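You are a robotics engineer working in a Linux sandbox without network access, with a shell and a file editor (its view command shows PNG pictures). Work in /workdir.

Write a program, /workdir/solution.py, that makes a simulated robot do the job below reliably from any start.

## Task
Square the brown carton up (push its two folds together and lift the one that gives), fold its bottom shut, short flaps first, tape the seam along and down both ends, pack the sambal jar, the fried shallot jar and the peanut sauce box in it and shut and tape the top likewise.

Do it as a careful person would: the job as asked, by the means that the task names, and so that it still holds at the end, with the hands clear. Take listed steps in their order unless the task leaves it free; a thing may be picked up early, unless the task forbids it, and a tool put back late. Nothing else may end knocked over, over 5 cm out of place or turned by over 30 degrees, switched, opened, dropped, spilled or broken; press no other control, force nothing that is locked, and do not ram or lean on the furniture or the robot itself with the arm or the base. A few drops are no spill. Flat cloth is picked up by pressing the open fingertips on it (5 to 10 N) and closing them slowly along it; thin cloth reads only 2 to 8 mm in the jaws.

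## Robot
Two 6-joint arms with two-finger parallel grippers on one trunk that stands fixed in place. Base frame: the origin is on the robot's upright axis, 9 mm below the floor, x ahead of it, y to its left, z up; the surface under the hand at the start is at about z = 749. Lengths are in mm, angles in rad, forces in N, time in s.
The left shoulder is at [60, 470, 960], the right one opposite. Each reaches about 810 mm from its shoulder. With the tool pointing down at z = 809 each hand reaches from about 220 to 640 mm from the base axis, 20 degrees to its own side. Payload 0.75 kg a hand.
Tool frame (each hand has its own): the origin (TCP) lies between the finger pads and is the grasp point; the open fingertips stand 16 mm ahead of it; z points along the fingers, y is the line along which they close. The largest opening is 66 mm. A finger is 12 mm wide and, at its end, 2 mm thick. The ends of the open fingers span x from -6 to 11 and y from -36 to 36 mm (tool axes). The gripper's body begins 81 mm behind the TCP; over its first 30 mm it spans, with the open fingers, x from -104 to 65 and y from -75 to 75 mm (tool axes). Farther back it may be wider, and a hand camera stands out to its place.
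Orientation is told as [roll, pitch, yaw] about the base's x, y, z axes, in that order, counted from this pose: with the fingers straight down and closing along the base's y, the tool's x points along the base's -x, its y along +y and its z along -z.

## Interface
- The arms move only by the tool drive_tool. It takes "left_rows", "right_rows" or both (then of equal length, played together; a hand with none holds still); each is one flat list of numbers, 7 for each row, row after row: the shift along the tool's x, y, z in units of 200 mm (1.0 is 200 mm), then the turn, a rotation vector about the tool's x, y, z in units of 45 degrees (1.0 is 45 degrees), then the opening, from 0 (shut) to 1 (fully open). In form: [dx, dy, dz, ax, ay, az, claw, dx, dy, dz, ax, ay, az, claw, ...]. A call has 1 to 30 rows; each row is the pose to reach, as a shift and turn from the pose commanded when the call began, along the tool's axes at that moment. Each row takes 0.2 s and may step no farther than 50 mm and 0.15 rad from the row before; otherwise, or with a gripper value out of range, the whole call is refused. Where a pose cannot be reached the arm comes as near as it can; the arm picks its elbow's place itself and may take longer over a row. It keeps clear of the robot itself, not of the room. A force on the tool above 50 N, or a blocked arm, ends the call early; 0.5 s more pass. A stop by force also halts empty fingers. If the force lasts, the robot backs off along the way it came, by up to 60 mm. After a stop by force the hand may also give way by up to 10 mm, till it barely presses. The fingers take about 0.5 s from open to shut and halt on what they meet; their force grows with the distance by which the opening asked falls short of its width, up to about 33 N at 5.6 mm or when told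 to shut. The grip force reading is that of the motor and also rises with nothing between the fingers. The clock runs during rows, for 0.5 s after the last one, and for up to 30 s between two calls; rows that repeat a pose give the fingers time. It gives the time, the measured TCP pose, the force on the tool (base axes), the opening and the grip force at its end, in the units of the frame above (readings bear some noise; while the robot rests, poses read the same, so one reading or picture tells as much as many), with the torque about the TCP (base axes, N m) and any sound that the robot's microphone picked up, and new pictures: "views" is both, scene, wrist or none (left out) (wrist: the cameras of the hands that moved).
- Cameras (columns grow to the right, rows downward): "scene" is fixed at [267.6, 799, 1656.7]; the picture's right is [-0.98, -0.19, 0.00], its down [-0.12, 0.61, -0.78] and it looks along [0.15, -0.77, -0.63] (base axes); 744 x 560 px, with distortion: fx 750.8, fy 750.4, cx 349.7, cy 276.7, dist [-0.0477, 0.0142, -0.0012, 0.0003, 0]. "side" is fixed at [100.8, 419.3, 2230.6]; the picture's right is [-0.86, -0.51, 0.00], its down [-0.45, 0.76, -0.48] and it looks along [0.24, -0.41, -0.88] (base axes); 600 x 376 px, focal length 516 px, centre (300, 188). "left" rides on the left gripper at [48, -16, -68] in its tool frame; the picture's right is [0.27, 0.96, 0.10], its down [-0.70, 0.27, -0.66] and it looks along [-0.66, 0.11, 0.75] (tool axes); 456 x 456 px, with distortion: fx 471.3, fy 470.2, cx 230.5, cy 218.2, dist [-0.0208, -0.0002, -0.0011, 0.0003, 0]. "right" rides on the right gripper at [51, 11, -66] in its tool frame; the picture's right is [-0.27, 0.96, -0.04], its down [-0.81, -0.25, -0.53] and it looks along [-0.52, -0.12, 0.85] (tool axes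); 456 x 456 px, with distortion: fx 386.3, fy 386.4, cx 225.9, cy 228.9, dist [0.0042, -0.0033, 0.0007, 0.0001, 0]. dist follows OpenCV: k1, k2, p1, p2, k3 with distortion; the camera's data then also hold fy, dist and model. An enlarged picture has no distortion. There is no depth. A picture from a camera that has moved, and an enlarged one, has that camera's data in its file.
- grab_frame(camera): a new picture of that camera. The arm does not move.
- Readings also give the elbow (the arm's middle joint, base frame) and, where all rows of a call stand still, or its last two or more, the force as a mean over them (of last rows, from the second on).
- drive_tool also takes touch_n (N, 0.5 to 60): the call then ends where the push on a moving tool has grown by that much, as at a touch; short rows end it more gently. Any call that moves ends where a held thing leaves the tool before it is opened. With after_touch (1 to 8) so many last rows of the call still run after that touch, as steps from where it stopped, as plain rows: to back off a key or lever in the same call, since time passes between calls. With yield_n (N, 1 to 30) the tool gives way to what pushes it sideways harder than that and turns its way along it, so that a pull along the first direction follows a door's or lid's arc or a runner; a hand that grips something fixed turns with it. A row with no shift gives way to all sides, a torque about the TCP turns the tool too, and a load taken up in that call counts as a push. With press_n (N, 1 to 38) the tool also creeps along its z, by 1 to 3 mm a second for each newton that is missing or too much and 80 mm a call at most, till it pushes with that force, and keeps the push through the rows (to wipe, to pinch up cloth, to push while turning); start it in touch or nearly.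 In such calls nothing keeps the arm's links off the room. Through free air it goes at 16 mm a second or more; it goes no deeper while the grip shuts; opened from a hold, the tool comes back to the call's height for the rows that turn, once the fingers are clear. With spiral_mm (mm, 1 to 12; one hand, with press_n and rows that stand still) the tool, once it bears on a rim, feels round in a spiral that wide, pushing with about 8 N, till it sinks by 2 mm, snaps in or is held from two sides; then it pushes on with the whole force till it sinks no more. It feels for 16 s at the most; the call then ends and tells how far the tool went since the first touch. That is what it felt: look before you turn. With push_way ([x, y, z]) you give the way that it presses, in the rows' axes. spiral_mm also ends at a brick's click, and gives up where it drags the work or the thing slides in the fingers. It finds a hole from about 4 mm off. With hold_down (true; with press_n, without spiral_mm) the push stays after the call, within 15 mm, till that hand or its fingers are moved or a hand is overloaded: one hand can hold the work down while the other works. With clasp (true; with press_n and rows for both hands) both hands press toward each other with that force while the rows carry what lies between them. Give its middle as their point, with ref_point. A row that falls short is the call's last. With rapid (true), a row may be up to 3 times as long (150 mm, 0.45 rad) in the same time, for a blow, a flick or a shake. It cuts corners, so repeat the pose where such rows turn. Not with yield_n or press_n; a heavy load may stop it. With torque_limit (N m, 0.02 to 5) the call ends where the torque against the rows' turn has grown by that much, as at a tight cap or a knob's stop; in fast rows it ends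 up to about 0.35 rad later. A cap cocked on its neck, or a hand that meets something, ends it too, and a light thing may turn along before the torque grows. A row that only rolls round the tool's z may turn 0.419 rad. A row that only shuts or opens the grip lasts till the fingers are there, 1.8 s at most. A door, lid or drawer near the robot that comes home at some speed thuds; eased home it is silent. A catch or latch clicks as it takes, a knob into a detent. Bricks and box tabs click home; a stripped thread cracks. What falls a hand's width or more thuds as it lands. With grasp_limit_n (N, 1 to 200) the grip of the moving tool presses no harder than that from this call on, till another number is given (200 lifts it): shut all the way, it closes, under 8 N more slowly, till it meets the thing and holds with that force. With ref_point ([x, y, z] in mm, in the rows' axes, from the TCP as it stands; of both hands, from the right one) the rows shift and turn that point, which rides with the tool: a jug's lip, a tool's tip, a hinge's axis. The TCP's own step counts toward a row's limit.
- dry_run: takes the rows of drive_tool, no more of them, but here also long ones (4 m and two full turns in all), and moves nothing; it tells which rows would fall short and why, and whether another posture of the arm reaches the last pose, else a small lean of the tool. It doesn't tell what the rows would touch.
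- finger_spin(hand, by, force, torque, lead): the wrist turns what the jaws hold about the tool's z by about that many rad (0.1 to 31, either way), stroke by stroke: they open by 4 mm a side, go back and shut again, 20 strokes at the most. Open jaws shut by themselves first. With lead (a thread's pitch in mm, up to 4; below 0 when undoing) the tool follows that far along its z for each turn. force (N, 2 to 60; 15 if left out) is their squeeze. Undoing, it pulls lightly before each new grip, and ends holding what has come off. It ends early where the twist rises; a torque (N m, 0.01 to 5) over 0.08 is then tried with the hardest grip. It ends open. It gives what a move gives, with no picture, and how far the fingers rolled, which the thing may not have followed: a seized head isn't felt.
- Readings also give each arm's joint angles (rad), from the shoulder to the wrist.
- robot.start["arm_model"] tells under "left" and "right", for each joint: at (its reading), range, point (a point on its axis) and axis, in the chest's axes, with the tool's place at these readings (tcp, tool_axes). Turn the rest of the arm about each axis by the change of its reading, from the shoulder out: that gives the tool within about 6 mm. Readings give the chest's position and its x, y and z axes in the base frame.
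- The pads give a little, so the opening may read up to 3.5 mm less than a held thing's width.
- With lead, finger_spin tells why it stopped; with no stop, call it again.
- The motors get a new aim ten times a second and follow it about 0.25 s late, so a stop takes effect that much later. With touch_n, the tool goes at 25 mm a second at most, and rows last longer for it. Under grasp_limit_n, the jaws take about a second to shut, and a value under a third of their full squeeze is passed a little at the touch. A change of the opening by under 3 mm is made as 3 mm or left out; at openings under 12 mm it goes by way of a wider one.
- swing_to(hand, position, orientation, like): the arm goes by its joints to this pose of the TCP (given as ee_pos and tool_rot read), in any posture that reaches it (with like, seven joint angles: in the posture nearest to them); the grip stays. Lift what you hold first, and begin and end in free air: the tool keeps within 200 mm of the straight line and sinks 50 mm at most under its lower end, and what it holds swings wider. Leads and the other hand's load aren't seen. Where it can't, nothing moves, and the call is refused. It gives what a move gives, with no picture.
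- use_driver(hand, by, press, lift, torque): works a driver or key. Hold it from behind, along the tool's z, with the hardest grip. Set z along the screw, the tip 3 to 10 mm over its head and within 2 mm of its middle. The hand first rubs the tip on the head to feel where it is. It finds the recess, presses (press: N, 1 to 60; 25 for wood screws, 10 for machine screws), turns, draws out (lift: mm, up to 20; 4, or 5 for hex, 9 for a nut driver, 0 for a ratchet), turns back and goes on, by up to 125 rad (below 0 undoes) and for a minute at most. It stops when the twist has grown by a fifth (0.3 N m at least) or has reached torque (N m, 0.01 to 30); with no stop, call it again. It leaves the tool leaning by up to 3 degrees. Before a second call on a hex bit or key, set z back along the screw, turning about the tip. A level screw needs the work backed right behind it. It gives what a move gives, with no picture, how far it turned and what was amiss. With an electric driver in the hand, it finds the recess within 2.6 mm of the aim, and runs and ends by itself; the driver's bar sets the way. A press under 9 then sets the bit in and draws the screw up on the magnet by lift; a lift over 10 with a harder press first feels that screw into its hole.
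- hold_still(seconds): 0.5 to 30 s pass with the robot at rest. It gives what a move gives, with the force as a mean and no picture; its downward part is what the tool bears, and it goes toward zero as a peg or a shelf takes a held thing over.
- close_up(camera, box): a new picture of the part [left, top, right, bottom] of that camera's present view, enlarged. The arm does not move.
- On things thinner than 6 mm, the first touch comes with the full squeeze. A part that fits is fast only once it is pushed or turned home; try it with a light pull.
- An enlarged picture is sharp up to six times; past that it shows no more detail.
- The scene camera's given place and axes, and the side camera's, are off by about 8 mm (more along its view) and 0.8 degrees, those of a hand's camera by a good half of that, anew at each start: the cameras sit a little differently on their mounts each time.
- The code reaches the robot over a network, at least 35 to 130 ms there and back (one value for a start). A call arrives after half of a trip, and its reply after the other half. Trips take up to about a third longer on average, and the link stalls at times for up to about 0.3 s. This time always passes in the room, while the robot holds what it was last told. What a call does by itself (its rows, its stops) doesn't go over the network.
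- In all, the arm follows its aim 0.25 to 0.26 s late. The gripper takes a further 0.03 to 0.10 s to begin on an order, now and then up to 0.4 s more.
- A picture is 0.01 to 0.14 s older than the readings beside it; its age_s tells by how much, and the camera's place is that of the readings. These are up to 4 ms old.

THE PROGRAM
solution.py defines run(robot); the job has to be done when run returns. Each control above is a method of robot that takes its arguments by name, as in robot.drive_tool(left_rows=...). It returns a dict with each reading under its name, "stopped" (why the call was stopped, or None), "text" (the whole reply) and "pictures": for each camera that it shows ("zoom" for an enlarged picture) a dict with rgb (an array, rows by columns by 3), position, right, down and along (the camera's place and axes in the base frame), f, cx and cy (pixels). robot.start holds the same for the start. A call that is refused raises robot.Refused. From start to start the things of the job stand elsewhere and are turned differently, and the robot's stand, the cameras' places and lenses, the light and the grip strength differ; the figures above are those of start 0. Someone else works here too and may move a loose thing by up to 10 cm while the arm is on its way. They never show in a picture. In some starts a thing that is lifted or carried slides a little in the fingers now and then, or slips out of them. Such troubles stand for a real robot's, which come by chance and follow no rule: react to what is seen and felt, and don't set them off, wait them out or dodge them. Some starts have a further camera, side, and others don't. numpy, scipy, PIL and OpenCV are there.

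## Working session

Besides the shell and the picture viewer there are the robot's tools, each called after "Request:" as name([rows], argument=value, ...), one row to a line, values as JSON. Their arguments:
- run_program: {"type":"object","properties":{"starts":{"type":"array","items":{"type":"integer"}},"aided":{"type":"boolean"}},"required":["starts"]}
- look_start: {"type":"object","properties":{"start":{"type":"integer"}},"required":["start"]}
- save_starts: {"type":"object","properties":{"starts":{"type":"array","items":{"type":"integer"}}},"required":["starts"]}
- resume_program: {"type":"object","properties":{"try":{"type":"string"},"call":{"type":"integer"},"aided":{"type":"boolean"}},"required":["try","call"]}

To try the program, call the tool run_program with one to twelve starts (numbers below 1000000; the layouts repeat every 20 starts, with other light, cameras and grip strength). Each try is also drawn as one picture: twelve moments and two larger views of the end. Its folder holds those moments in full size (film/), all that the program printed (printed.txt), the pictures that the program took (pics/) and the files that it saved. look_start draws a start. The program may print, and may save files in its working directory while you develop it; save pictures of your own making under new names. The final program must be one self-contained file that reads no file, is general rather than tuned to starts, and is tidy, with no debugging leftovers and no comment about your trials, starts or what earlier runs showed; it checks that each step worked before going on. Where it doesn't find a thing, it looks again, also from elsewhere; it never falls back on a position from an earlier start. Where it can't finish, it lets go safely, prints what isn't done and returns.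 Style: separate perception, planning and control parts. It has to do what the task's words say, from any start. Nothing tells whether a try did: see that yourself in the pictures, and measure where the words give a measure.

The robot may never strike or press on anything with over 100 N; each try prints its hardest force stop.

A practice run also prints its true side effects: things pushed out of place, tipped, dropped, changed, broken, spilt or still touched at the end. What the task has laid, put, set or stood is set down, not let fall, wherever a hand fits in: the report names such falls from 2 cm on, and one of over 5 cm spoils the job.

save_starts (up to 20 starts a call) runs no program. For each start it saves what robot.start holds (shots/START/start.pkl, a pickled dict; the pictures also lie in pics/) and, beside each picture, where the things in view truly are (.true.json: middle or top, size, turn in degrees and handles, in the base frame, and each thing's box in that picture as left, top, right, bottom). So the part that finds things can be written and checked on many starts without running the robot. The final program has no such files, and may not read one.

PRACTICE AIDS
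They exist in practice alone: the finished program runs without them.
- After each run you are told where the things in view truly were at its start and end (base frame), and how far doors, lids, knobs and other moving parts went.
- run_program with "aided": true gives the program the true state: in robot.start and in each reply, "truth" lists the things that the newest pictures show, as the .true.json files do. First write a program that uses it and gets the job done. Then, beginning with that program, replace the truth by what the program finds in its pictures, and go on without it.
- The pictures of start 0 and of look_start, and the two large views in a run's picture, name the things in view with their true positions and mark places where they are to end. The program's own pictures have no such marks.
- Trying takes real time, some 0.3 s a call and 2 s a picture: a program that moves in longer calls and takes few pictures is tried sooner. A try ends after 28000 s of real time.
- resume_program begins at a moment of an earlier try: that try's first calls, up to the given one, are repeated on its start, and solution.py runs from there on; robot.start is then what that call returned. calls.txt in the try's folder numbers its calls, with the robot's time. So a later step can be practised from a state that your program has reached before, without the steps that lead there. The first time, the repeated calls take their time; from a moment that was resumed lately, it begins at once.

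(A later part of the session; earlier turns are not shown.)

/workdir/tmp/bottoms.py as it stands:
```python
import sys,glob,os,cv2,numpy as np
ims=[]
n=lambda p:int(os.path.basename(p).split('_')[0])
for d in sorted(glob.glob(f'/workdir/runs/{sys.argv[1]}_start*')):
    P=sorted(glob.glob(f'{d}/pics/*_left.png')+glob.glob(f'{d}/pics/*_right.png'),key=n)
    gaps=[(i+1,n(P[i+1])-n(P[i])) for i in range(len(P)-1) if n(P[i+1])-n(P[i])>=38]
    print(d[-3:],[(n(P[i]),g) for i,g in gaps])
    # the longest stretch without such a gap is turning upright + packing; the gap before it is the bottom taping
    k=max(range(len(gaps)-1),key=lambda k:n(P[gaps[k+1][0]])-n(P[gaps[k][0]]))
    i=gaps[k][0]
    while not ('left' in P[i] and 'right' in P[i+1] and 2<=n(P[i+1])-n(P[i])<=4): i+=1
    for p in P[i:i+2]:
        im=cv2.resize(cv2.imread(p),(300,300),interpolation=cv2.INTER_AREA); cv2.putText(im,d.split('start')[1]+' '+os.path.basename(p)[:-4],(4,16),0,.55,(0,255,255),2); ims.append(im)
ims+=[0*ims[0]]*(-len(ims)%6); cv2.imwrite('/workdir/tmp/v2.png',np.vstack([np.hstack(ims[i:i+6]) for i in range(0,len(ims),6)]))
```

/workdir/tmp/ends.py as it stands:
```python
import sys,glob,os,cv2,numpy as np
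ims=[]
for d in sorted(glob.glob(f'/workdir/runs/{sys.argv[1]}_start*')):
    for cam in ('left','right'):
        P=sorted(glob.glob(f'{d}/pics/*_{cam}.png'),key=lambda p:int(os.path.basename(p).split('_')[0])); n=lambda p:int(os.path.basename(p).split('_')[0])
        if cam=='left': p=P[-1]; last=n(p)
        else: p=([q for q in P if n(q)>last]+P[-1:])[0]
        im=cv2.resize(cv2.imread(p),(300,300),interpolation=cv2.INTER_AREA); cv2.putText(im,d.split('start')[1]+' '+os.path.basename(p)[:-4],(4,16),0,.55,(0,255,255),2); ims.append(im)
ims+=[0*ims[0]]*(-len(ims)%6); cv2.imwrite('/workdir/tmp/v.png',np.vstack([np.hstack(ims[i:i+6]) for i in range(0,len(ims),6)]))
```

Request:
run_program(starts=[164,165,166,167,168,169,170,171,172,173,174,175])

```text
start 164: the program ran to its end; ended at 1517 s after 749 calls; force stops 0; side effects: none; picture: runs/092_start164/film.png
truly, at the start (base frame, mm): brown carton middle [438.0, -217.0, 751.0], turned -86.0 degrees; sambal jar middle [454.0, 25.0, 786.0], turned -90.0 degrees; brown carton inside top [396.0, -219.0, 823.0], turned -86.0 degrees; fried shallot jar middle [457.0, 158.0, 786.0], turned -119.0 degrees; peanut sauce box middle [579.0, 29.0, 769.0], turned 149.0 degrees; brown carton left bottom flap middle [357.0, -191.0, 757.0], turned to 0.0 degrees (shut 90.0, open 0.0); brown carton left wall middle [437.0, -187.0, 757.0], turned to 2.0 degrees (shut 90.0, open 0.0); brown carton back bottom flap middle [363.0, -361.0, 760.0], turned to 0.0 degrees (shut 90.0, open 0.0); brown carton back wall middle [447.0, -356.0, 760.0], turned to 178.0 degrees (shut 90.0, open 0.0); brown carton front bottom flap middle [355.0, -222.0, 751.0], turned to 0.0 degrees (shut 90.0, open 0.0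); brown carton left top flap middle [516.0, -182.0, 757.0], turned to 0.0 degrees (shut 90.0, open 0.0); brown carton back top flap middle [531.0, -351.0, 760.0], turned to 0.0 degrees (shut 90.0, open 0.0); brown carton front top flap middle [522.0, -211.0, 751.0], turned to 0.0 degrees (shut 90.0, open 0.0)
truly, at the end (base frame, mm): brown carton middle [473.0, -24.0, 799.0], turned -64.0 degrees; sambal jar middle [424.0, -126.0, 793.0], turned -107.0 degrees; brown carton inside top [409.0, -56.0, 757.0], turned -64.0 degrees; fried shallot jar middle [364.0, -3.0, 793.0], turned 35.0 degrees; peanut sauce box middle [396.0, -62.0, 772.0], turned 27.0 degrees; red tape gun middle [463.0, -634.0, 778.0], turned -24.0 degrees
truly, parts that move: brown carton left bottom flap turns from 90 (shut) to 0 (open) degrees: 0 at the start, -6.5 to 95.5 on the way, 89.7 at the end; brown carton left wall turns from 90 (shut) to 0 (open) degrees: 2 at the start, 2 to 133.3 on the way, 89.9 at the end; brown carton back bottom flap turns from 90 (shut) to 0 (open) degrees: 0 at the start, -3 to 90.3 on the way, 90 at the end; brown carton back wall turns from 90 (shut) to 0 (open) degrees: 178 at the start, 46.7 to 178 on the way, 90.1 at the end; brown carton front bottom flap turns from 90 (shut) to 0 (open) degrees: 0 at the start, 0 to 90.3 on the way, 90 at the end; brown carton left top flap turns from 90 (shut) to 0 (open) degrees: 0 at the start, 0 to 96.9 on the way, 89.9 at the end; brown carton back top flap turns from 90 (shut) to 0 (open) degrees: 0 at the start, -102.4 to 90.3 on the way, 90.2 at the end; brown carton front top flap turns from 90 (shut) to 0 (open) degrees: 0 at the start, -0.8 to 90.3 on the way, 90.2 at the end
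Done: the carton is packed and taped shut.

start 165: the program ran to its end; ended at 1309 s after 659 calls; force stops 0; side effects: none; picture: runs/092_start165/film.png
truly, at the start (base frame, mm): brown carton middle [361.0, -191.0, 734.0], turned -95.0 degrees; sambal jar middle [304.0, 53.0, 767.0], turned -99.0 degrees; brown carton inside top [319.0, -188.0, 806.0], turned -95.0 degrees; fried shallot jar middle [327.0, 185.0, 767.0], turned -88.0 degrees; peanut sauce box middle [487.0, 69.0, 753.0], turned 48.0 degrees; brown carton left bottom flap middle [284.0, -155.0, 740.0], turned to 0.0 degrees (shut 90.0, open 0.0); brown carton left wall middle [364.0, -161.0, 740.0], turned to 2.0 degrees (shut 90.0, open 0.0); brown carton front bottom flap middle [278.0, -184.0, 734.0], turned to 0.0 degrees (shut 90.0, open 0.0); brown carton left top flap middle [443.0, -168.0, 740.0], turned to 0.0 degrees (shut 90.0, open 0.0); brown carton front top flap middle [445.0, -198.0, 734.0], turned to 0.0 degrees (shut 90.0, open 0.0); brown carton back bottom flap middle [266.0, -324.0, 743.0], turned to 0.0 degrees (shut 90.0, open 0.0); brown carton back wall middle [349.0, -331.0, 743.0], turned to 178.0 degrees (shut 90.0, open 0.0); brown carton back top flap middle [433.0, -338.0, 743.0], turned to 0.0 degrees (shut 90.0, open 0.0); checked tea towel middle [674.0, 286.0, 755.0], its own corners [[661.0, 361.0, 733.0], [773.0, 333.0, 733.0], [664.0, 226.0, 733.0], [535.0, 287.0, 733.0]], 21% lying open
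truly, at the end (base frame, mm): brown carton middle [478.0, -29.0, 782.0], turned -64.0 degrees; sambal jar middle [434.0, -129.0, 774.0], turned -162.0 degrees; brown carton inside top [414.0, -60.0, 740.0], turned -64.0 degrees; fried shallot jar middle [372.0, -9.0, 774.0], turned 76.0 degrees; peanut sauce box middle [405.0, -66.0, 757.0], turned 27.0 degrees; red tape gun middle [326.0, -556.0, 761.0], turned 30.0 degrees
truly, parts that move: brown carton left bottom flap turns from 90 (shut) to 0 (open) degrees: 0 at the start, 0 to 99.3 on the way, 89.7 at the end; brown carton left wall turns from 90 (shut) to 0 (open) degrees: 2 at the start, 2 to 135 on the way, 89.8 at the end; brown carton front bottom flap turns from 90 (shut) to 0 (open) degrees: 0 at the start, 0 to 90.3 on the way, 90 at the end; brown carton left top flap turns from 90 (shut) to 0 (open) degrees: 0 at the start, 0 to 98.1 on the way, 89.9 at the end; brown carton front top flap turns from 90 (shut) to 0 (open) degrees: 0 at the start, -1.7 to 90.3 on the way, 90.2 at the end; brown carton back bottom flap turns from 90 (shut) to 0 (open) degrees: 0 at the start, 0 to 90.3 on the way, 90 at the end; brown carton back wall turns from 90 (shut) to 0 (open) degrees: 178 at the start, 45 to 178 on the way, 90.2 at the end; brown carton back top flap turns from 90 (shut) to 0 (open) degrees: 0 at the start, -104.4 to 90.4 on the way, 90.2 at the end
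Done: the carton is packed and taped shut.

start 166: the program ran to its end; ended at 1465 s after 763 calls; force stops 0; side effects: none; picture: runs/092_start166/film.png
truly, at the start (base frame, mm): brown carton middle [421.0, -303.0, 733.0], turned -120.0 degrees; sambal jar middle [389.0, 61.0, 768.0], turned -95.0 degrees; brown carton inside top [384.0, -282.0, 805.0], turned -120.0 degrees; fried shallot jar middle [373.0, -49.0, 768.0], turned -75.0 degrees; peanut sauce box middle [512.0, -50.0, 751.0], turned 99.0 degrees; brown carton back bottom flap middle [278.0, -382.0, 742.0], turned to 0.0 degrees (shut 90.0, open 0.0); brown carton back wall middle [350.0, -424.0, 742.0], turned to 178.0 degrees (shut 90.0, open 0.0); brown carton front bottom flap middle [348.0, -261.0, 733.0], turned to 0.0 degrees (shut 90.0, open 0.0); brown carton left bottom flap middle [366.0, -237.0, 739.0], turned to 0.0 degrees (shut 90.0, open 0.0); brown carton left wall middle [436.0, -277.0, 739.0], turned to 2.0 degrees (shut 90.0, open 0.0); brown carton back top flap middle [423.0, -466.0, 742.0], turned to 0.0 degrees (shut 90.0, open 0.0); brown carton left top flap middle [505.0, -317.0, 739.0], turned to 0.0 degrees (shut 90.0, open 0.0); brown carton front top flap middle [493.0, -345.0, 733.0], turned to 0.0 degrees (shut 90.0, open 0.0); carton leaflet middle [737.0, -420.0, 864.0], turned -116.0 degrees
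truly, at the end (base frame, mm): brown carton middle [475.0, -26.0, 781.0], turned -64.0 degrees; sambal jar middle [427.0, -130.0, 775.0], turned -108.0 degrees; brown carton inside top [410.0, -58.0, 739.0], turned -64.0 degrees; fried shallot jar middle [367.0, -6.0, 775.0], turned 99.0 degrees; peanut sauce box middle [401.0, -63.0, 754.0], turned 26.0 degrees; red tape gun middle [352.0, -711.0, 760.0], turned -48.0 degrees
truly, parts that move: brown carton back bottom flap turns from 90 (shut) to 0 (open) degrees: 0 at the start, 0 to 90.3 on the way, 90 at the end; brown carton back wall turns from 90 (shut) to 0 (open) degrees: 178 at the start, 46.1 to 178 on the way, 90.4 at the end; brown carton front bottom flap turns from 90 (shut) to 0 (open) degrees: 0 at the start, 0 to 90.4 on the way, 90 at the end; brown carton left bottom flap turns from 90 (shut) to 0 (open) degrees: 0 at the start, 0 to 99.2 on the way, 89.7 at the end; brown carton left wall turns from 90 (shut) to 0 (open) degrees: 2 at the start, 2 to 133.9 on the way, 89.6 at the end; brown carton back top flap turns from 90 (shut) to 0 (open) degrees: 0 at the start, -105.1 to 90.4 on the way, 90.2 at the end; brown carton left top flap turns from 90 (shut) to 0 (open) degrees: 0 at the start, 0 to 98.8 on the way, 89.9 at the end; brown carton front top flap turns from 90 (shut) to 0 (open) degrees: 0 at the start, -1.3 to 90.3 on the way, 90.2 at the end
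Trying to tape its bottom: the tape does not take
Done: the carton is packed and taped shut.

start 167: the program ran to its end; ended at 1421 s after 751 calls; force stops 0; side effects: none; picture: runs/092_start167/film.png
truly, at the start (base frame, mm): brown carton middle [512.0, -233.0, 744.0], turned -97.0 degrees; sambal jar middle [480.0, 160.0, 777.0], turned -151.0 degrees; brown carton inside top [470.0, -228.0, 816.0], turned -97.0 degrees; fried shallot jar middle [423.0, 6.0, 777.0], turned -118.0 degrees; peanut sauce box middle [560.0, 37.0, 762.0], turned 111.0 degrees; brown carton left bottom flap middle [437.0, -193.0, 751.0], turned to 0.0 degrees (shut 90.0, open 0.0); brown carton front bottom flap middle [429.0, -222.0, 744.0], turned to 0.0 degrees (shut 90.0, open 0.0); brown carton left wall middle [516.0, -203.0, 751.0], turned to 2.0 degrees (shut 90.0, open 0.0); brown carton back bottom flap middle [411.0, -361.0, 753.0], turned to 0.0 degrees (shut 90.0, open 0.0); brown carton right bottom flap middle [411.0, -392.0, 747.0], turned to -0.0 degrees (shut 90.0, open 0.0); brown carton back wall middle [495.0, -372.0, 753.0], turned to 178.0 degrees (shut 90.0, open 0.0); brown carton left top flap middle [595.0, -213.0, 751.0], turned to 0.0 degrees (shut 90.0, open 0.0); brown carton right wall middle [491.0, -402.0, 747.0], turned to 2.0 degrees (shut 90.0, open 0.0); brown carton front top flap middle [595.0, -244.0, 744.0], turned to 0.0 degrees (shut 90.0, open 0.0)
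truly, at the end (base frame, mm): brown carton middle [471.0, -27.0, 792.0], turned -64.0 degrees; sambal jar middle [425.0, -129.0, 785.0], turned -178.0 degrees; brown carton inside top [407.0, -59.0, 750.0], turned -64.0 degrees; fried shallot jar middle [364.0, -7.0, 785.0], turned 51.0 degrees; peanut sauce box middle [399.0, -63.0, 765.0], turned 27.0 degrees; red tape gun middle [511.0, -551.0, 771.0], turned -10.0 degrees
truly, parts that move: brown carton left bottom flap turns from 90 (shut) to 0 (open) degrees: 0 at the start, 0 to 98.9 on the way, 89.7 at the end; brown carton front bottom flap turns from 90 (shut) to 0 (open) degrees: 0 at the start, 0 to 90.3 on the way, 90 at the end; brown carton left wall turns from 90 (shut) to 0 (open) degrees: 2 at the start, 2 to 135 on the way, 89.8 at the end; brown carton back bottom flap turns from 90 (shut) to 0 (open) degrees: 0 at the start, 0 to 90.3 on the way, 90 at the end; brown carton right bottom flap turns from 90 (shut) to 0 (open) degrees: -0 at the start, -0 to 99.3 on the way, 89.7 at the end; brown carton back wall turns from 90 (shut) to 0 (open) degrees: 178 at the start, 45 to 178 on the way, 90.2 at the end; brown carton left top flap turns from 90 (shut) to 0 (open) degrees: 0 at the start, 0 to 98.9 on the way, 89.9 at the end; brown carton right wall turns from 90 (shut) to 0 (open) degrees: 2 at the start, 2 to 135 on the way, 89.8 at the end
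Trying to pack the jars and the box: the peanut sauce box is not where it was
Trying to pack the jars and the box: the fried shallot jar is not where it was
Done: the carton is packed and taped shut.

start 168: the program ran to its end; ended at 1583 s after 817 calls; force stops 0; side effects: none; picture: runs/092_start168/film.png
truly, at the start (base frame, mm): brown carton middle [393.0, -310.0, 750.0], turned -87.0 degrees; sambal jar middle [392.0, -70.0, 784.0], turned -83.0 degrees; brown carton inside top [351.0, -312.0, 821.0], turned -87.0 degrees; fried shallot jar middle [473.0, 34.0, 784.0], turned -104.0 degrees; peanut sauce box middle [548.0, -51.0, 768.0], turned -120.0 degrees; brown carton left wall middle [391.0, -280.0, 756.0], turned to 2.0 degrees (shut 90.0, open 0.0); brown carton left bottom flap middle [312.0, -284.0, 756.0], turned to 0.0 degrees (shut 90.0, open 0.0); brown carton back wall middle [400.0, -450.0, 759.0], turned to 178.0 degrees (shut 90.0, open 0.0); brown carton front bottom flap middle [309.0, -314.0, 750.0], turned to 0.0 degrees (shut 90.0, open 0.0); brown carton left top flap middle [471.0, -276.0, 756.0], turned to 0.0 degrees (shut 90.0, open 0.0); brown carton back bottom flap middle [316.0, -454.0, 759.0], turned to 0.0 degrees (shut 90.0, open 0.0); brown carton front top flap middle [477.0, -306.0, 750.0], turned to 0.0 degrees (shut 90.0, open 0.0); brown carton back top flap middle [483.0, -446.0, 759.0], turned to 0.0 degrees (shut 90.0, open 0.0); red tape gun middle [438.0, -643.0, 777.0], turned 12.0 degrees
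truly, at the end (base frame, mm): brown carton middle [476.0, -31.0, 798.0], turned -64.0 degrees; sambal jar middle [428.0, -136.0, 792.0], turned -88.0 degrees; fried shallot jar middle [371.0, -15.0, 792.0], turned 58.0 degrees; peanut sauce box middle [403.0, -69.0, 771.0], turned 26.0 degrees; red tape gun middle [441.0, -649.0, 777.0], turned 9.0 degrees
truly, parts that move: brown carton left wall turns from 90 (shut) to 0 (open) degrees: 2 at the start, 2 to 135 on the way, 89.9 at the end; brown carton left bottom flap turns from 90 (shut) to 0 (open) degrees: 0 at the start, 0 to 98.5 on the way, 89.7 at the end; brown carton back wall turns from 90 (shut) to 0 (open) degrees: 178 at the start, 45 to 178 on the way, 90.1 at the end; brown carton front bottom flap turns from 90 (shut) to 0 (open) degrees: 0 at the start, 0 to 90.4 on the way, 90 at the end; brown carton left top flap turns from 90 (shut) to 0 (open) degrees: 0 at the start, 0 to 98.5 on the way, 90 at the end; brown carton back bottom flap turns from 90 (shut) to 0 (open) degrees: 0 at the start, 0 to 90.3 on the way, 90 at the end; brown carton front top flap turns from 90 (shut) to 0 (open) degrees: 0 at the start, -1.4 to 90.3 on the way, 90.3 at the end; brown carton back top flap turns from 90 (shut) to 0 (open) degrees: 0 at the start, -105.9 to 90.4 on the way, 90.2 at the end
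Trying to pack the jars and the box: the peanut sauce box is not where it was
Trying to tape its top: the tape does not take
Trying to tape its top: the carton is not where it was
Done: the carton is packed and taped shut.

start 169: the program ran to its end; ended at 1479 s after 769 calls; force stops 0; side effects: none; picture: runs/092_start169/film.png
truly, at the start (base frame, mm): brown carton middle [458.0, -267.0, 742.0], turned -107.0 degrees; sambal jar middle [460.0, -77.0, 779.0], turned -101.0 degrees; brown carton inside top [418.0, -255.0, 814.0], turned -107.0 degrees; fried shallot jar middle [497.0, 16.0, 779.0], turned -116.0 degrees; peanut sauce box middle [620.0, -63.0, 759.0], turned -11.0 degrees; brown carton back bottom flap middle [337.0, -377.0, 751.0], turned to 0.0 degrees (shut 90.0, open 0.0); brown carton front bottom flap middle [378.0, -243.0, 742.0], turned to 0.0 degrees (shut 90.0, open 0.0); brown carton left bottom flap middle [391.0, -215.0, 748.0], turned to 0.0 degrees (shut 90.0, open 0.0); brown carton right bottom flap middle [332.0, -407.0, 744.0], turned to -0.0 degrees (shut 90.0, open 0.0); brown carton back wall middle [417.0, -401.0, 751.0], turned to 178.0 degrees (shut 90.0, open 0.0); brown carton left wall middle [467.0, -238.0, 748.0], turned to 2.0 degrees (shut 90.0, open 0.0); brown carton right wall middle [408.0, -430.0, 744.0], turned to 2.0 degrees (shut 90.0, open 0.0); brown carton back top flap middle [498.0, -426.0, 751.0], turned to 0.0 degrees (shut 90.0, open 0.0); brown carton left top flap middle [543.0, -262.0, 748.0], turned to 0.0 degrees (shut 90.0, open 0.0); brown carton front top flap middle [538.0, -292.0, 742.0], turned to 0.0 degrees (shut 90.0, open 0.0); brown carton right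 top flap middle [485.0, -453.0, 744.0], turned to -0.0 degrees (shut 90.0, open 0.0)
truly, at the end (base frame, mm): brown carton middle [487.0, 13.0, 790.0], turned -88.0 degrees; sambal jar middle [401.0, -60.0, 786.0], turned -133.0 degrees; brown carton inside top [415.0, 11.0, 748.0], turned -88.0 degrees; fried shallot jar middle [397.0, 79.0, 786.0], turned 23.0 degrees; peanut sauce box middle [403.0, 10.0, 762.0], turned 2.0 degrees; red tape gun middle [445.0, -705.0, 769.0], turned 54.0 degrees
truly, parts that move: brown carton back bottom flap turns from 90 (shut) to 0 (open) degrees: 0 at the start, 0 to 90.3 on the way, 90 at the end; brown carton front bottom flap turns from 90 (shut) to 0 (open) degrees: 0 at the start, 0 to 90.3 on the way, 90 at the end; brown carton left bottom flap turns from 90 (shut) to 0 (open) degrees: 0 at the start, 0 to 98.7 on the way, 89.7 at the end; brown carton right bottom flap turns from 90 (shut) to 0 (open) degrees: -0 at the start, -0 to 99.3 on the way, 89.7 at the end; brown carton back wall turns from 90 (shut) to 0 (open) degrees: 178 at the start, 45 to 178 on the way, 90.3 at the end; brown carton left wall turns from 90 (shut) to 0 (open) degrees: 2 at the start, 2 to 135 on the way, 89.7 at the end; brown carton right wall turns from 90 (shut) to 0 (open) degrees: 2 at the start, 2 to 135 on the way, 89.7 at the end; brown carton back top flap turns from 90 (shut) to 0 (open) degrees: 0 at the start, -104.2 to 90.4 on the way, 90.2 at the end
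Done: the carton is packed and taped shut.

start 170: the program ran to its end; ended at 1343 s after 674 calls; force stops 0; side effects: none; picture: runs/092_start170/film.png
truly, at the start (base frame, mm): brown carton middle [448.0, -195.0, 740.0], turned -82.0 degrees; sambal jar middle [406.0, -7.0, 775.0], turned -87.0 degrees; brown carton inside top [407.0, -200.0, 812.0], turned -82.0 degrees; fried shallot jar middle [386.0, 179.0, 775.0], turned -113.0 degrees; peanut sauce box middle [515.0, 17.0, 757.0], turned 171.0 degrees; brown carton back wall middle [467.0, -333.0, 749.0], turned to 178.0 degrees (shut 90.0, open 0.0); brown carton back bottom flap middle [384.0, -345.0, 749.0], turned to 0.0 degrees (shut 90.0, open 0.0); brown carton front bottom flap middle [365.0, -206.0, 740.0], turned to 0.0 degrees (shut 90.0, open 0.0); brown carton left wall middle [444.0, -165.0, 746.0], turned to 2.0 degrees (shut 90.0, open 0.0); brown carton back top flap middle [550.0, -322.0, 749.0], turned to 0.0 degrees (shut 90.0, open 0.0); brown carton left bottom flap middle [365.0, -176.0, 746.0], turned to 0.0 degrees (shut 90.0, open 0.0); brown carton front top flap middle [531.0, -183.0, 740.0], turned to 0.0 degrees (shut 90.0, open 0.0); brown carton left top flap middle [524.0, -154.0, 746.0], turned to 0.0 degrees (shut 90.0, open 0.0); red tape gun middle [469.0, -599.0, 767.0], turned 7.0 degrees
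truly, at the end (base frame, mm): brown carton middle [476.0, -28.0, 788.0], turned -64.0 degrees; sambal jar middle [428.0, -131.0, 783.0], turned -127.0 degrees; brown carton inside top [412.0, -60.0, 746.0], turned -64.0 degrees; fried shallot jar middle [370.0, -7.0, 783.0], turned 45.0 degrees; peanut sauce box middle [401.0, -68.0, 760.0], turned 26.0 degrees; red tape gun middle [475.0, -601.0, 767.0], turned 6.0 degrees
truly, parts that move: brown carton back wall turns from 90 (shut) to 0 (open) degrees: 178 at the start, 45 to 178 on the way, 90.3 at the end; brown carton back bottom flap turns from 90 (shut) to 0 (open) degrees: 0 at the start, 0 to 90.3 on the way, 90 at the end; brown carton front bottom flap turns from 90 (shut) to 0 (open) degrees: 0 at the start, 0 to 90.3 on the way, 90 at the end; brown carton left wall turns from 90 (shut) to 0 (open) degrees: 2 at the start, 2 to 135 on the way, 89.7 at the end; brown carton back top flap turns from 90 (shut) to 0 (open) degrees: 0 at the start, -103.9 to 90.4 on the way, 90.2 at the end; brown carton left bottom flap turns from 90 (shut) to 0 (open) degrees: 0 at the start, 0 to 99.2 on the way, 89.7 at the end; brown carton front top flap turns from 90 (shut) to 0 (open) degrees: 0 at the start, -1.2 to 90.3 on the way, 90.2 at the end; brown carton left top flap turns from 90 (shut) to 0 (open) degrees: 0 at the start, 0 to 98.8 on the way, 89.9 at the end
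Done: the carton is packed and taped shut.

start 171: the program ran to its end; ended at 1422 s after 703 calls; force stops 0; side effects: none; picture: runs/092_start171/film.png
truly, at the start (base frame, mm): brown carton middle [401.0, -71.0, 749.0], turned -68.0 degrees; sambal jar middle [391.0, 219.0, 785.0], turned -80.0 degrees; brown carton inside top [362.0, -87.0, 821.0], turned -68.0 degrees; fried shallot jar middle [372.0, 146.0, 785.0], turned -81.0 degrees; peanut sauce box middle [507.0, 186.0, 768.0], turned 49.0 degrees; brown carton left bottom flap middle [316.0, -73.0, 756.0], turned to 0.0 degrees (shut 90.0, open 0.0); brown carton left wall middle [390.0, -43.0, 756.0], turned to 2.0 degrees (shut 90.0, open 0.0); brown carton front bottom flap middle [324.0, -102.0, 749.0], turned to 0.0 degrees (shut 90.0, open 0.0); brown carton left top flap middle [464.0, -13.0, 756.0], turned to 0.0 degrees (shut 90.0, open 0.0); brown carton front top flap middle [479.0, -40.0, 749.0], turned to 0.0 degrees (shut 90.0, open 0.0); brown carton back bottom flap middle [376.0, -232.0, 758.0], turned to 0.0 degrees (shut 90.0, open 0.0); brown carton back wall middle [453.0, -201.0, 758.0], turned to 178.0 degrees (shut 90.0, open 0.0); brown carton back top flap middle [531.0, -170.0, 758.0], turned to 0.0 degrees (shut 90.0, open 0.0)
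truly, at the end (base frame, mm): brown carton middle [477.0, -27.0, 797.0], turned -64.0 degrees; sambal jar middle [429.0, -130.0, 792.0], turned -103.0 degrees; brown carton inside top [413.0, -59.0, 755.0], turned -64.0 degrees; fried shallot jar middle [369.0, -8.0, 792.0], turned 82.0 degrees; peanut sauce box middle [402.0, -64.0, 772.0], turned -154.0 degrees; red tape gun middle [540.0, -506.0, 777.0], turned -3.0 degrees
truly, parts that move: brown carton left bottom flap turns from 90 (shut) to 0 (open) degrees: 0 at the start, 0 to 99.1 on the way, 89.7 at the end; brown carton left wall turns from 90 (shut) to 0 (open) degrees: 2 at the start, 2 to 135 on the way, 89.9 at the end; brown carton front bottom flap turns from 90 (shut) to 0 (open) degrees: 0 at the start, 0 to 90.3 on the way, 90 at the end; brown carton left top flap turns from 90 (shut) to 0 (open) degrees: 0 at the start, 0 to 99.2 on the way, 89.9 at the end; brown carton front top flap turns from 90 (shut) to 0 (open) degrees: 0 at the start, -2.4 to 90.3 on the way, 90.3 at the end; brown carton back bottom flap turns from 90 (shut) to 0 (open) degrees: 0 at the start, 0 to 90.3 on the way, 90 at the end; brown carton back wall turns from 90 (shut) to 0 (open) degrees: 178 at the start, 45 to 178 on the way, 90.1 at the end; brown carton back top flap turns from 90 (shut) to 0 (open) degrees: 0 at the start, -105.1 to 90.4 on the way, 90.2 at the end
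Done: the carton is packed and taped shut.

start 172: the program ran to its end; ended at 1409 s after 739 calls; force stops 0; side effects: none; picture: runs/092_start172/film.png
truly, at the start (base frame, mm): brown carton middle [336.0, -326.0, 740.0], turned -97.0 degrees; sambal jar middle [313.0, -93.0, 774.0], turned -83.0 degrees; brown carton inside top [294.0, -321.0, 812.0], turned -97.0 degrees; fried shallot jar middle [337.0, 57.0, 774.0], turned -127.0 degrees; peanut sauce box middle [454.0, -33.0, 759.0], turned -122.0 degrees; brown carton back bottom flap middle [237.0, -455.0, 749.0], turned to 0.0 degrees (shut 90.0, open 0.0); brown carton back wall middle [320.0, -465.0, 749.0], turned to 178.0 degrees (shut 90.0, open 0.0); brown carton front bottom flap middle [253.0, -316.0, 740.0], turned to 0.0 degrees (shut 90.0, open 0.0); brown carton left bottom flap middle [260.0, -287.0, 746.0], turned to 0.0 degrees (shut 90.0, open 0.0); brown carton left wall middle [339.0, -296.0, 746.0], turned to 2.0 degrees (shut 90.0, open 0.0); brown carton back top flap middle [403.0, -475.0, 749.0], turned to 0.0 degrees (shut 90.0, open 0.0); brown carton front top flap middle [419.0, -336.0, 740.0], turned to 0.0 degrees (shut 90.0, open 0.0); brown carton left top flap middle [419.0, -305.0, 746.0], turned to 0.0 degrees (shut 90.0, open 0.0); red tape gun middle [307.0, -756.0, 767.0], turned 32.0 degrees
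truly, at the end (base frame, mm): brown carton middle [478.0, -28.0, 788.0], turned -64.0 degrees; sambal jar middle [427.0, -128.0, 782.0], turned 47.0 degrees; brown carton inside top [413.0, -59.0, 746.0], turned -64.0 degrees; fried shallot jar middle [371.0, -8.0, 782.0], turned 45.0 degrees; peanut sauce box middle [401.0, -66.0, 762.0], turned -153.0 degrees; red tape gun middle [312.0, -752.0, 767.0], turned 31.0 degrees
truly, parts that move: brown carton back bottom flap turns from 90 (shut) to 0 (open) degrees: 0 at the start, 0 to 90.3 on the way, 90 at the end; brown carton back wall turns from 90 (shut) to 0 (open) degrees: 178 at the start, 45 to 178 on the way, 90.2 at the end; brown carton front bottom flap turns from 90 (shut) to 0 (open) degrees: 0 at the start, 0 to 90.4 on the way, 90 at the end; brown carton left bottom flap turns from 90 (shut) to 0 (open) degrees: 0 at the start, 0 to 99 on the way, 89.7 at the end; brown carton left wall turns from 90 (shut) to 0 (open) degrees: 2 at the start, 2 to 135 on the way, 89.8 at the end; brown carton back top flap turns from 90 (shut) to 0 (open) degrees: 0 at the start, -102.3 to 90.4 on the way, 90.2 at the end; brown carton front top flap turns from 90 (shut) to 0 (open) degrees: 0 at the start, -1.2 to 90.3 on the way, 90.2 at the end; brown carton left top flap turns from 90 (shut) to 0 (open) degrees: 0 at the start, -0.1 to 97.2 on the way, 89.9 at the end
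Trying to pack the jars and the box: the sambal jar is not where it was
Done: the carton is packed and taped shut.

start 173: the program ran to its end; ended at 1492 s after 773 calls; force stops 0; side effects: none; picture: runs/092_start173/film.png
truly, at the start (base frame, mm): brown carton middle [448.0, -126.0, 748.0], turned -114.0 degrees; sambal jar middle [492.0, 226.0, 784.0], turned -111.0 degrees; brown carton inside top [409.0, -108.0, 819.0], turned -114.0 degrees; fried shallot jar middle [443.0, 150.0, 784.0], turned -112.0 degrees; peanut sauce box middle [613.0, 175.0, 767.0], turned -124.0 degrees; brown carton front bottom flap middle [371.0, -91.0, 748.0], turned to 0.0 degrees (shut 90.0, open 0.0); brown carton left bottom flap middle [387.0, -65.0, 754.0], turned to 0.0 degrees (shut 90.0, open 0.0); brown carton back bottom flap middle [313.0, -218.0, 756.0], turned to 0.0 degrees (shut 90.0, open 0.0); brown carton left wall middle [460.0, -98.0, 754.0], turned to 2.0 degrees (shut 90.0, open 0.0); brown carton back wall middle [390.0, -253.0, 756.0], turned to 178.0 degrees (shut 90.0, open 0.0); brown carton left top flap middle [533.0, -131.0, 754.0], turned to 0.0 degrees (shut 90.0, open 0.0); brown carton front top flap middle [524.0, -160.0, 748.0], turned to 0.0 degrees (shut 90.0, open 0.0); brown carton back top flap middle [466.0, -288.0, 756.0], turned to 0.0 degrees (shut 90.0, open 0.0); red tape gun middle [440.0, -474.0, 775.0], turned 24.0 degrees
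truly, at the end (base frame, mm): brown carton middle [495.0, 14.0, 796.0], turned -88.0 degrees; sambal jar middle [410.0, -60.0, 791.0], turned 159.0 degrees; brown carton inside top [424.0, 12.0, 754.0], turned -88.0 degrees; fried shallot jar middle [406.0, 74.0, 791.0], turned 20.0 degrees; peanut sauce box middle [413.0, 13.0, 771.0], turned -177.0 degrees; red tape gun middle [441.0, -476.0, 775.0], turned 24.0 degrees
truly, parts that move: brown carton front bottom flap turns from 90 (shut) to 0 (open) degrees: 0 at the start, 0 to 90.3 on the way, 90 at the end; brown carton left bottom flap turns from 90 (shut) to 0 (open) degrees: 0 at the start, 0 to 99.5 on the way, 89.7 at the end; brown carton back bottom flap turns from 90 (shut) to 0 (open) degrees: 0 at the start, 0 to 90.3 on the way, 90 at the end; brown carton left wall turns from 90 (shut) to 0 (open) degrees: 2 at the start, 2 to 135 on the way, 89.9 at the end; brown carton back wall turns from 90 (shut) to 0 (open) degrees: 178 at the start, 45 to 178 on the way, 90.1 at the end; brown carton left top flap turns from 90 (shut) to 0 (open) degrees: 0 at the start, -0.1 to 95.3 on the way, 89.9 at the end; brown carton front top flap turns from 90 (shut) to 0 (open) degrees: 0 at the start, -1 to 90.3 on the way, 90.2 at the end; brown carton back top flap turns from 90 (shut) to 0 (open) degrees: 0 at the start, -103.2 to 90.4 on the way, 90.2 at the end
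Done: the carton is packed and taped shut.

start 174: the program ran to its end; ended at 1619 s after 865 calls; force stops 0; side effects: none; picture: runs/092_start174/film.png
truly, at the start (base frame, mm): brown carton middle [390.0, -155.0, 745.0], turned 3.0 degrees; sambal jar middle [391.0, 184.0, 779.0], turned -125.0 degrees; brown carton inside top [393.0, -198.0, 816.0], turned 3.0 degrees; fried shallot jar middle [335.0, 94.0, 779.0], turned -96.0 degrees; peanut sauce box middle [435.0, 120.0, 764.0], turned -151.0 degrees; brown carton left wall middle [360.0, -157.0, 751.0], turned to 2.0 degrees (shut 90.0, open 0.0); brown carton left top flap middle [356.0, -77.0, 751.0], turned to 0.0 degrees (shut 90.0, open 0.0); brown carton left bottom flap middle [365.0, -237.0, 751.0], turned to 0.0 degrees (shut 90.0, open 0.0); brown carton front top flap middle [386.0, -72.0, 745.0], turned to 0.0 degrees (shut 90.0, open 0.0); brown carton front bottom flap middle [395.0, -239.0, 745.0], turned to 0.0 degrees (shut 90.0, open 0.0); brown carton back wall middle [530.0, -148.0, 753.0], turned to 178.0 degrees (shut 90.0, open 0.0); brown carton back top flap middle [525.0, -64.0, 753.0], turned to 0.0 degrees (shut 90.0, open 0.0); brown carton back bottom flap middle [535.0, -231.0, 753.0], turned to 0.0 degrees (shut 90.0, open 0.0); brown carton right top flap middle [556.0, -66.0, 747.0], turned to -0.0 degrees (shut 90.0, open 0.0)
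truly, at the end (base frame, mm): brown carton middle [493.0, 13.0, 793.0], turned -88.0 degrees; sambal jar middle [407.0, -61.0, 786.0], turned 117.0 degrees; brown carton inside top [422.0, 11.0, 751.0], turned -88.0 degrees; fried shallot jar middle [403.0, 79.0, 786.0], turned 48.0 degrees; peanut sauce box middle [411.0, 8.0, 767.0], turned 2.0 degrees; red tape gun middle [365.0, -540.0, 772.0], turned 51.0 degrees
truly, parts that move: brown carton left wall turns from 90 (shut) to 0 (open) degrees: 2 at the start, 2 to 135 on the way, 89.9 at the end; brown carton left top flap turns from 90 (shut) to 0 (open) degrees: 0 at the start, -0.9 to 98.8 on the way, 89.9 at the end; brown carton left bottom flap turns from 90 (shut) to 0 (open) degrees: 0 at the start, 0 to 99.2 on the way, 89.7 at the end; brown carton front top flap turns from 90 (shut) to 0 (open) degrees: 0 at the start, -0.7 to 90.3 on the way, 90.2 at the end; brown carton front bottom flap turns from 90 (shut) to 0 (open) degrees: 0 at the start, 0 to 90.3 on the way, 90 at the end; brown carton back wall turns from 90 (shut) to 0 (open) degrees: 178 at the start, 45 to 178 on the way, 90.1 at the end; brown carton back top flap turns from 90 (shut) to 0 (open) degrees: 0 at the start, -103.7 to 90.4 on the way, 90.2 at the end; brown carton back bottom flap turns from 90 (shut) to 0 (open) degrees: 0 at the start, -0.3 to 90.3 on the way, 90 at the end
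Trying to set the goods aside: the sambal jar is not where it was
Trying to square the carton up: stopped in row 10 (right hand): the arm was blocked (hand on something outside); the commanded pose is now the measured one
Trying to pack the jars and the box: stopped in row 5 (left hand): the held thing left the tool; the commanded pose is now the measured one
Done: the carton is packed and taped shut.

start 175: the program ran to its end; ended at 1441 s after 728 calls; force stops 0; side effects: none; picture: runs/092_start175/film.png
truly, at the start (base frame, mm): brown carton middle [422.0, -139.0, 743.0], turned -111.0 degrees; sambal jar middle [359.0, 69.0, 779.0], turned -94.0 degrees; brown carton inside top [383.0, -124.0, 815.0], turned -111.0 degrees; fried shallot jar middle [355.0, 146.0, 779.0], turned -79.0 degrees; peanut sauce box middle [479.0, 29.0, 761.0], turned -70.0 degrees; brown carton back wall middle [372.0, -269.0, 752.0], turned to 178.0 degrees (shut 90.0, open 0.0); brown carton left bottom flap middle [358.0, -82.0, 750.0], turned to 0.0 degrees (shut 90.0, open 0.0); brown carton back top flap middle [451.0, -299.0, 752.0], turned to 0.0 degrees (shut 90.0, open 0.0); brown carton back bottom flap middle [294.0, -239.0, 752.0], turned to 0.0 degrees (shut 90.0, open 0.0); brown carton front bottom flap middle [344.0, -109.0, 743.0], turned to 0.0 degrees (shut 90.0, open 0.0); brown carton left wall middle [433.0, -110.0, 750.0], turned to 2.0 degrees (shut 90.0, open 0.0); brown carton front top flap middle [501.0, -169.0, 743.0], turned to 0.0 degrees (shut 90.0, open 0.0); brown carton left top flap middle [508.0, -139.0, 750.0], turned to 0.0 degrees (shut 90.0, open 0.0); red tape gun middle [407.0, -567.0, 771.0], turned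 2.0 degrees
truly, at the end (base frame, mm): brown carton middle [478.0, -28.0, 792.0], turned -64.0 degrees; sambal jar middle [428.0, -127.0, 786.0], turned -61.0 degrees; brown carton inside top [414.0, -59.0, 749.0], turned -64.0 degrees; fried shallot jar middle [369.0, -6.0, 786.0], turned 87.0 degrees; peanut sauce box middle [401.0, -66.0, 764.0], turned -154.0 degrees; red tape gun middle [423.0, -568.0, 771.0], turned 1.0 degrees
truly, parts that move: brown carton back wall turns from 90 (shut) to 0 (open) degrees: 178 at the start, 45 to 178 on the way, 90.2 at the end; brown carton left bottom flap turns from 90 (shut) to 0 (open) degrees: 0 at the start, 0 to 99.2 on the way, 89.7 at the end; brown carton back top flap turns from 90 (shut) to 0 (open) degrees: 0 at the start, -104.7 to 90.4 on the way, 90.2 at the end; brown carton back bottom flap turns from 90 (shut) to 0 (open) degrees: 0 at the start, 0 to 90.3 on the way, 90 at the end; brown carton front bottom flap turns from 90 (shut) to 0 (open) degrees: 0 at the start, 0 to 90.3 on the way, 90 at the end; brown carton left wall turns from 90 (shut) to 0 (open) degrees: 2 at the start, 2 to 135 on the way, 89.8 at the end; brown carton front top flap turns from 90 (shut) to 0 (open) degrees: 0 at the start, -0.9 to 90.3 on the way, 90.2 at the end; brown carton left top flap turns from 90 (shut) to 0 (open) degrees: 0 at the start, 0 to 98.8 on the way, 89.9 at the end
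Trying to set the goods aside: stopped in row 8 (left hand): the held thing left the tool; the commanded pose is now the measured one
Done: the carton is packed and taped shut.
```

```bash
cd /workdir && cmp solution.py old/final_092.py && cmp solution.py runs/092_start164/solution.py && echo "solution.py is the tested file"; python3 tmp/ends.py 092 && python3 tmp/bottoms.py 092; for s in 174 175; do ls runs/092_start$s/pics | grep png | sort -n | awk -F_ -v s=$s '(s==175 && $1>70 && $1<175) || (s==174 && $1>590 && $1<730)' | sed 's/.png//' | tr '\n' ' '; echo; done
```

```text
solution.py is the tested file
164 [(361, 46), (472, 60), (681, 48), (795, 57)]
165 [(278, 44), (388, 58), (596, 45), (704, 57)]
166 [(280, 46), (383, 44), (481, 62), (696, 47), (810, 58)]
167 [(318, 48), (430, 59), (683, 43), (797, 61)]
168 [(307, 47), (421, 64), (655, 46), (745, 38), (867, 60)]
169 [(327, 43), (440, 59), (660, 46), (775, 63)]
170 [(283, 43), (399, 61), (604, 44), (719, 59)]
171 [(313, 46), (423, 55), (632, 47), (748, 61)]
172 [(317, 47), (431, 58), (666, 46), (785, 62)]
173 [(334, 48), (445, 62), (663, 49), (779, 60)]
174 [(428, 45), (536, 54), (766, 45), (872, 54)]
175 [(322, 43), (433, 57), (658, 50), (774, 62)]
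599_left 601_right 602_zoom 607_left 623_left 624_zoom 625_zoom 627_left 629_right 630_zoom 635_left 646_left 648_right 649_zoom 651_left 652_zoom 654_right 655_zoom 661_left 680_left 681_zoom 682_zoom 684_left 686_right 687_zoom 694_left 709_left 710_zoom 711_zoom 713_left 715_right 716_zoom 720_left 721_right 722_zoom 723_zoom 
072_right 075_right 078_right 083_left 101_left 113_left 116_right 117_zoom 118_zoom 120_left 121_zoom 122_zoom 125_left 126_zoom 127_zoom 130_right 131_zoom 132_zoom 137_left 153_left 170_left 171_zoom 174_left 
```

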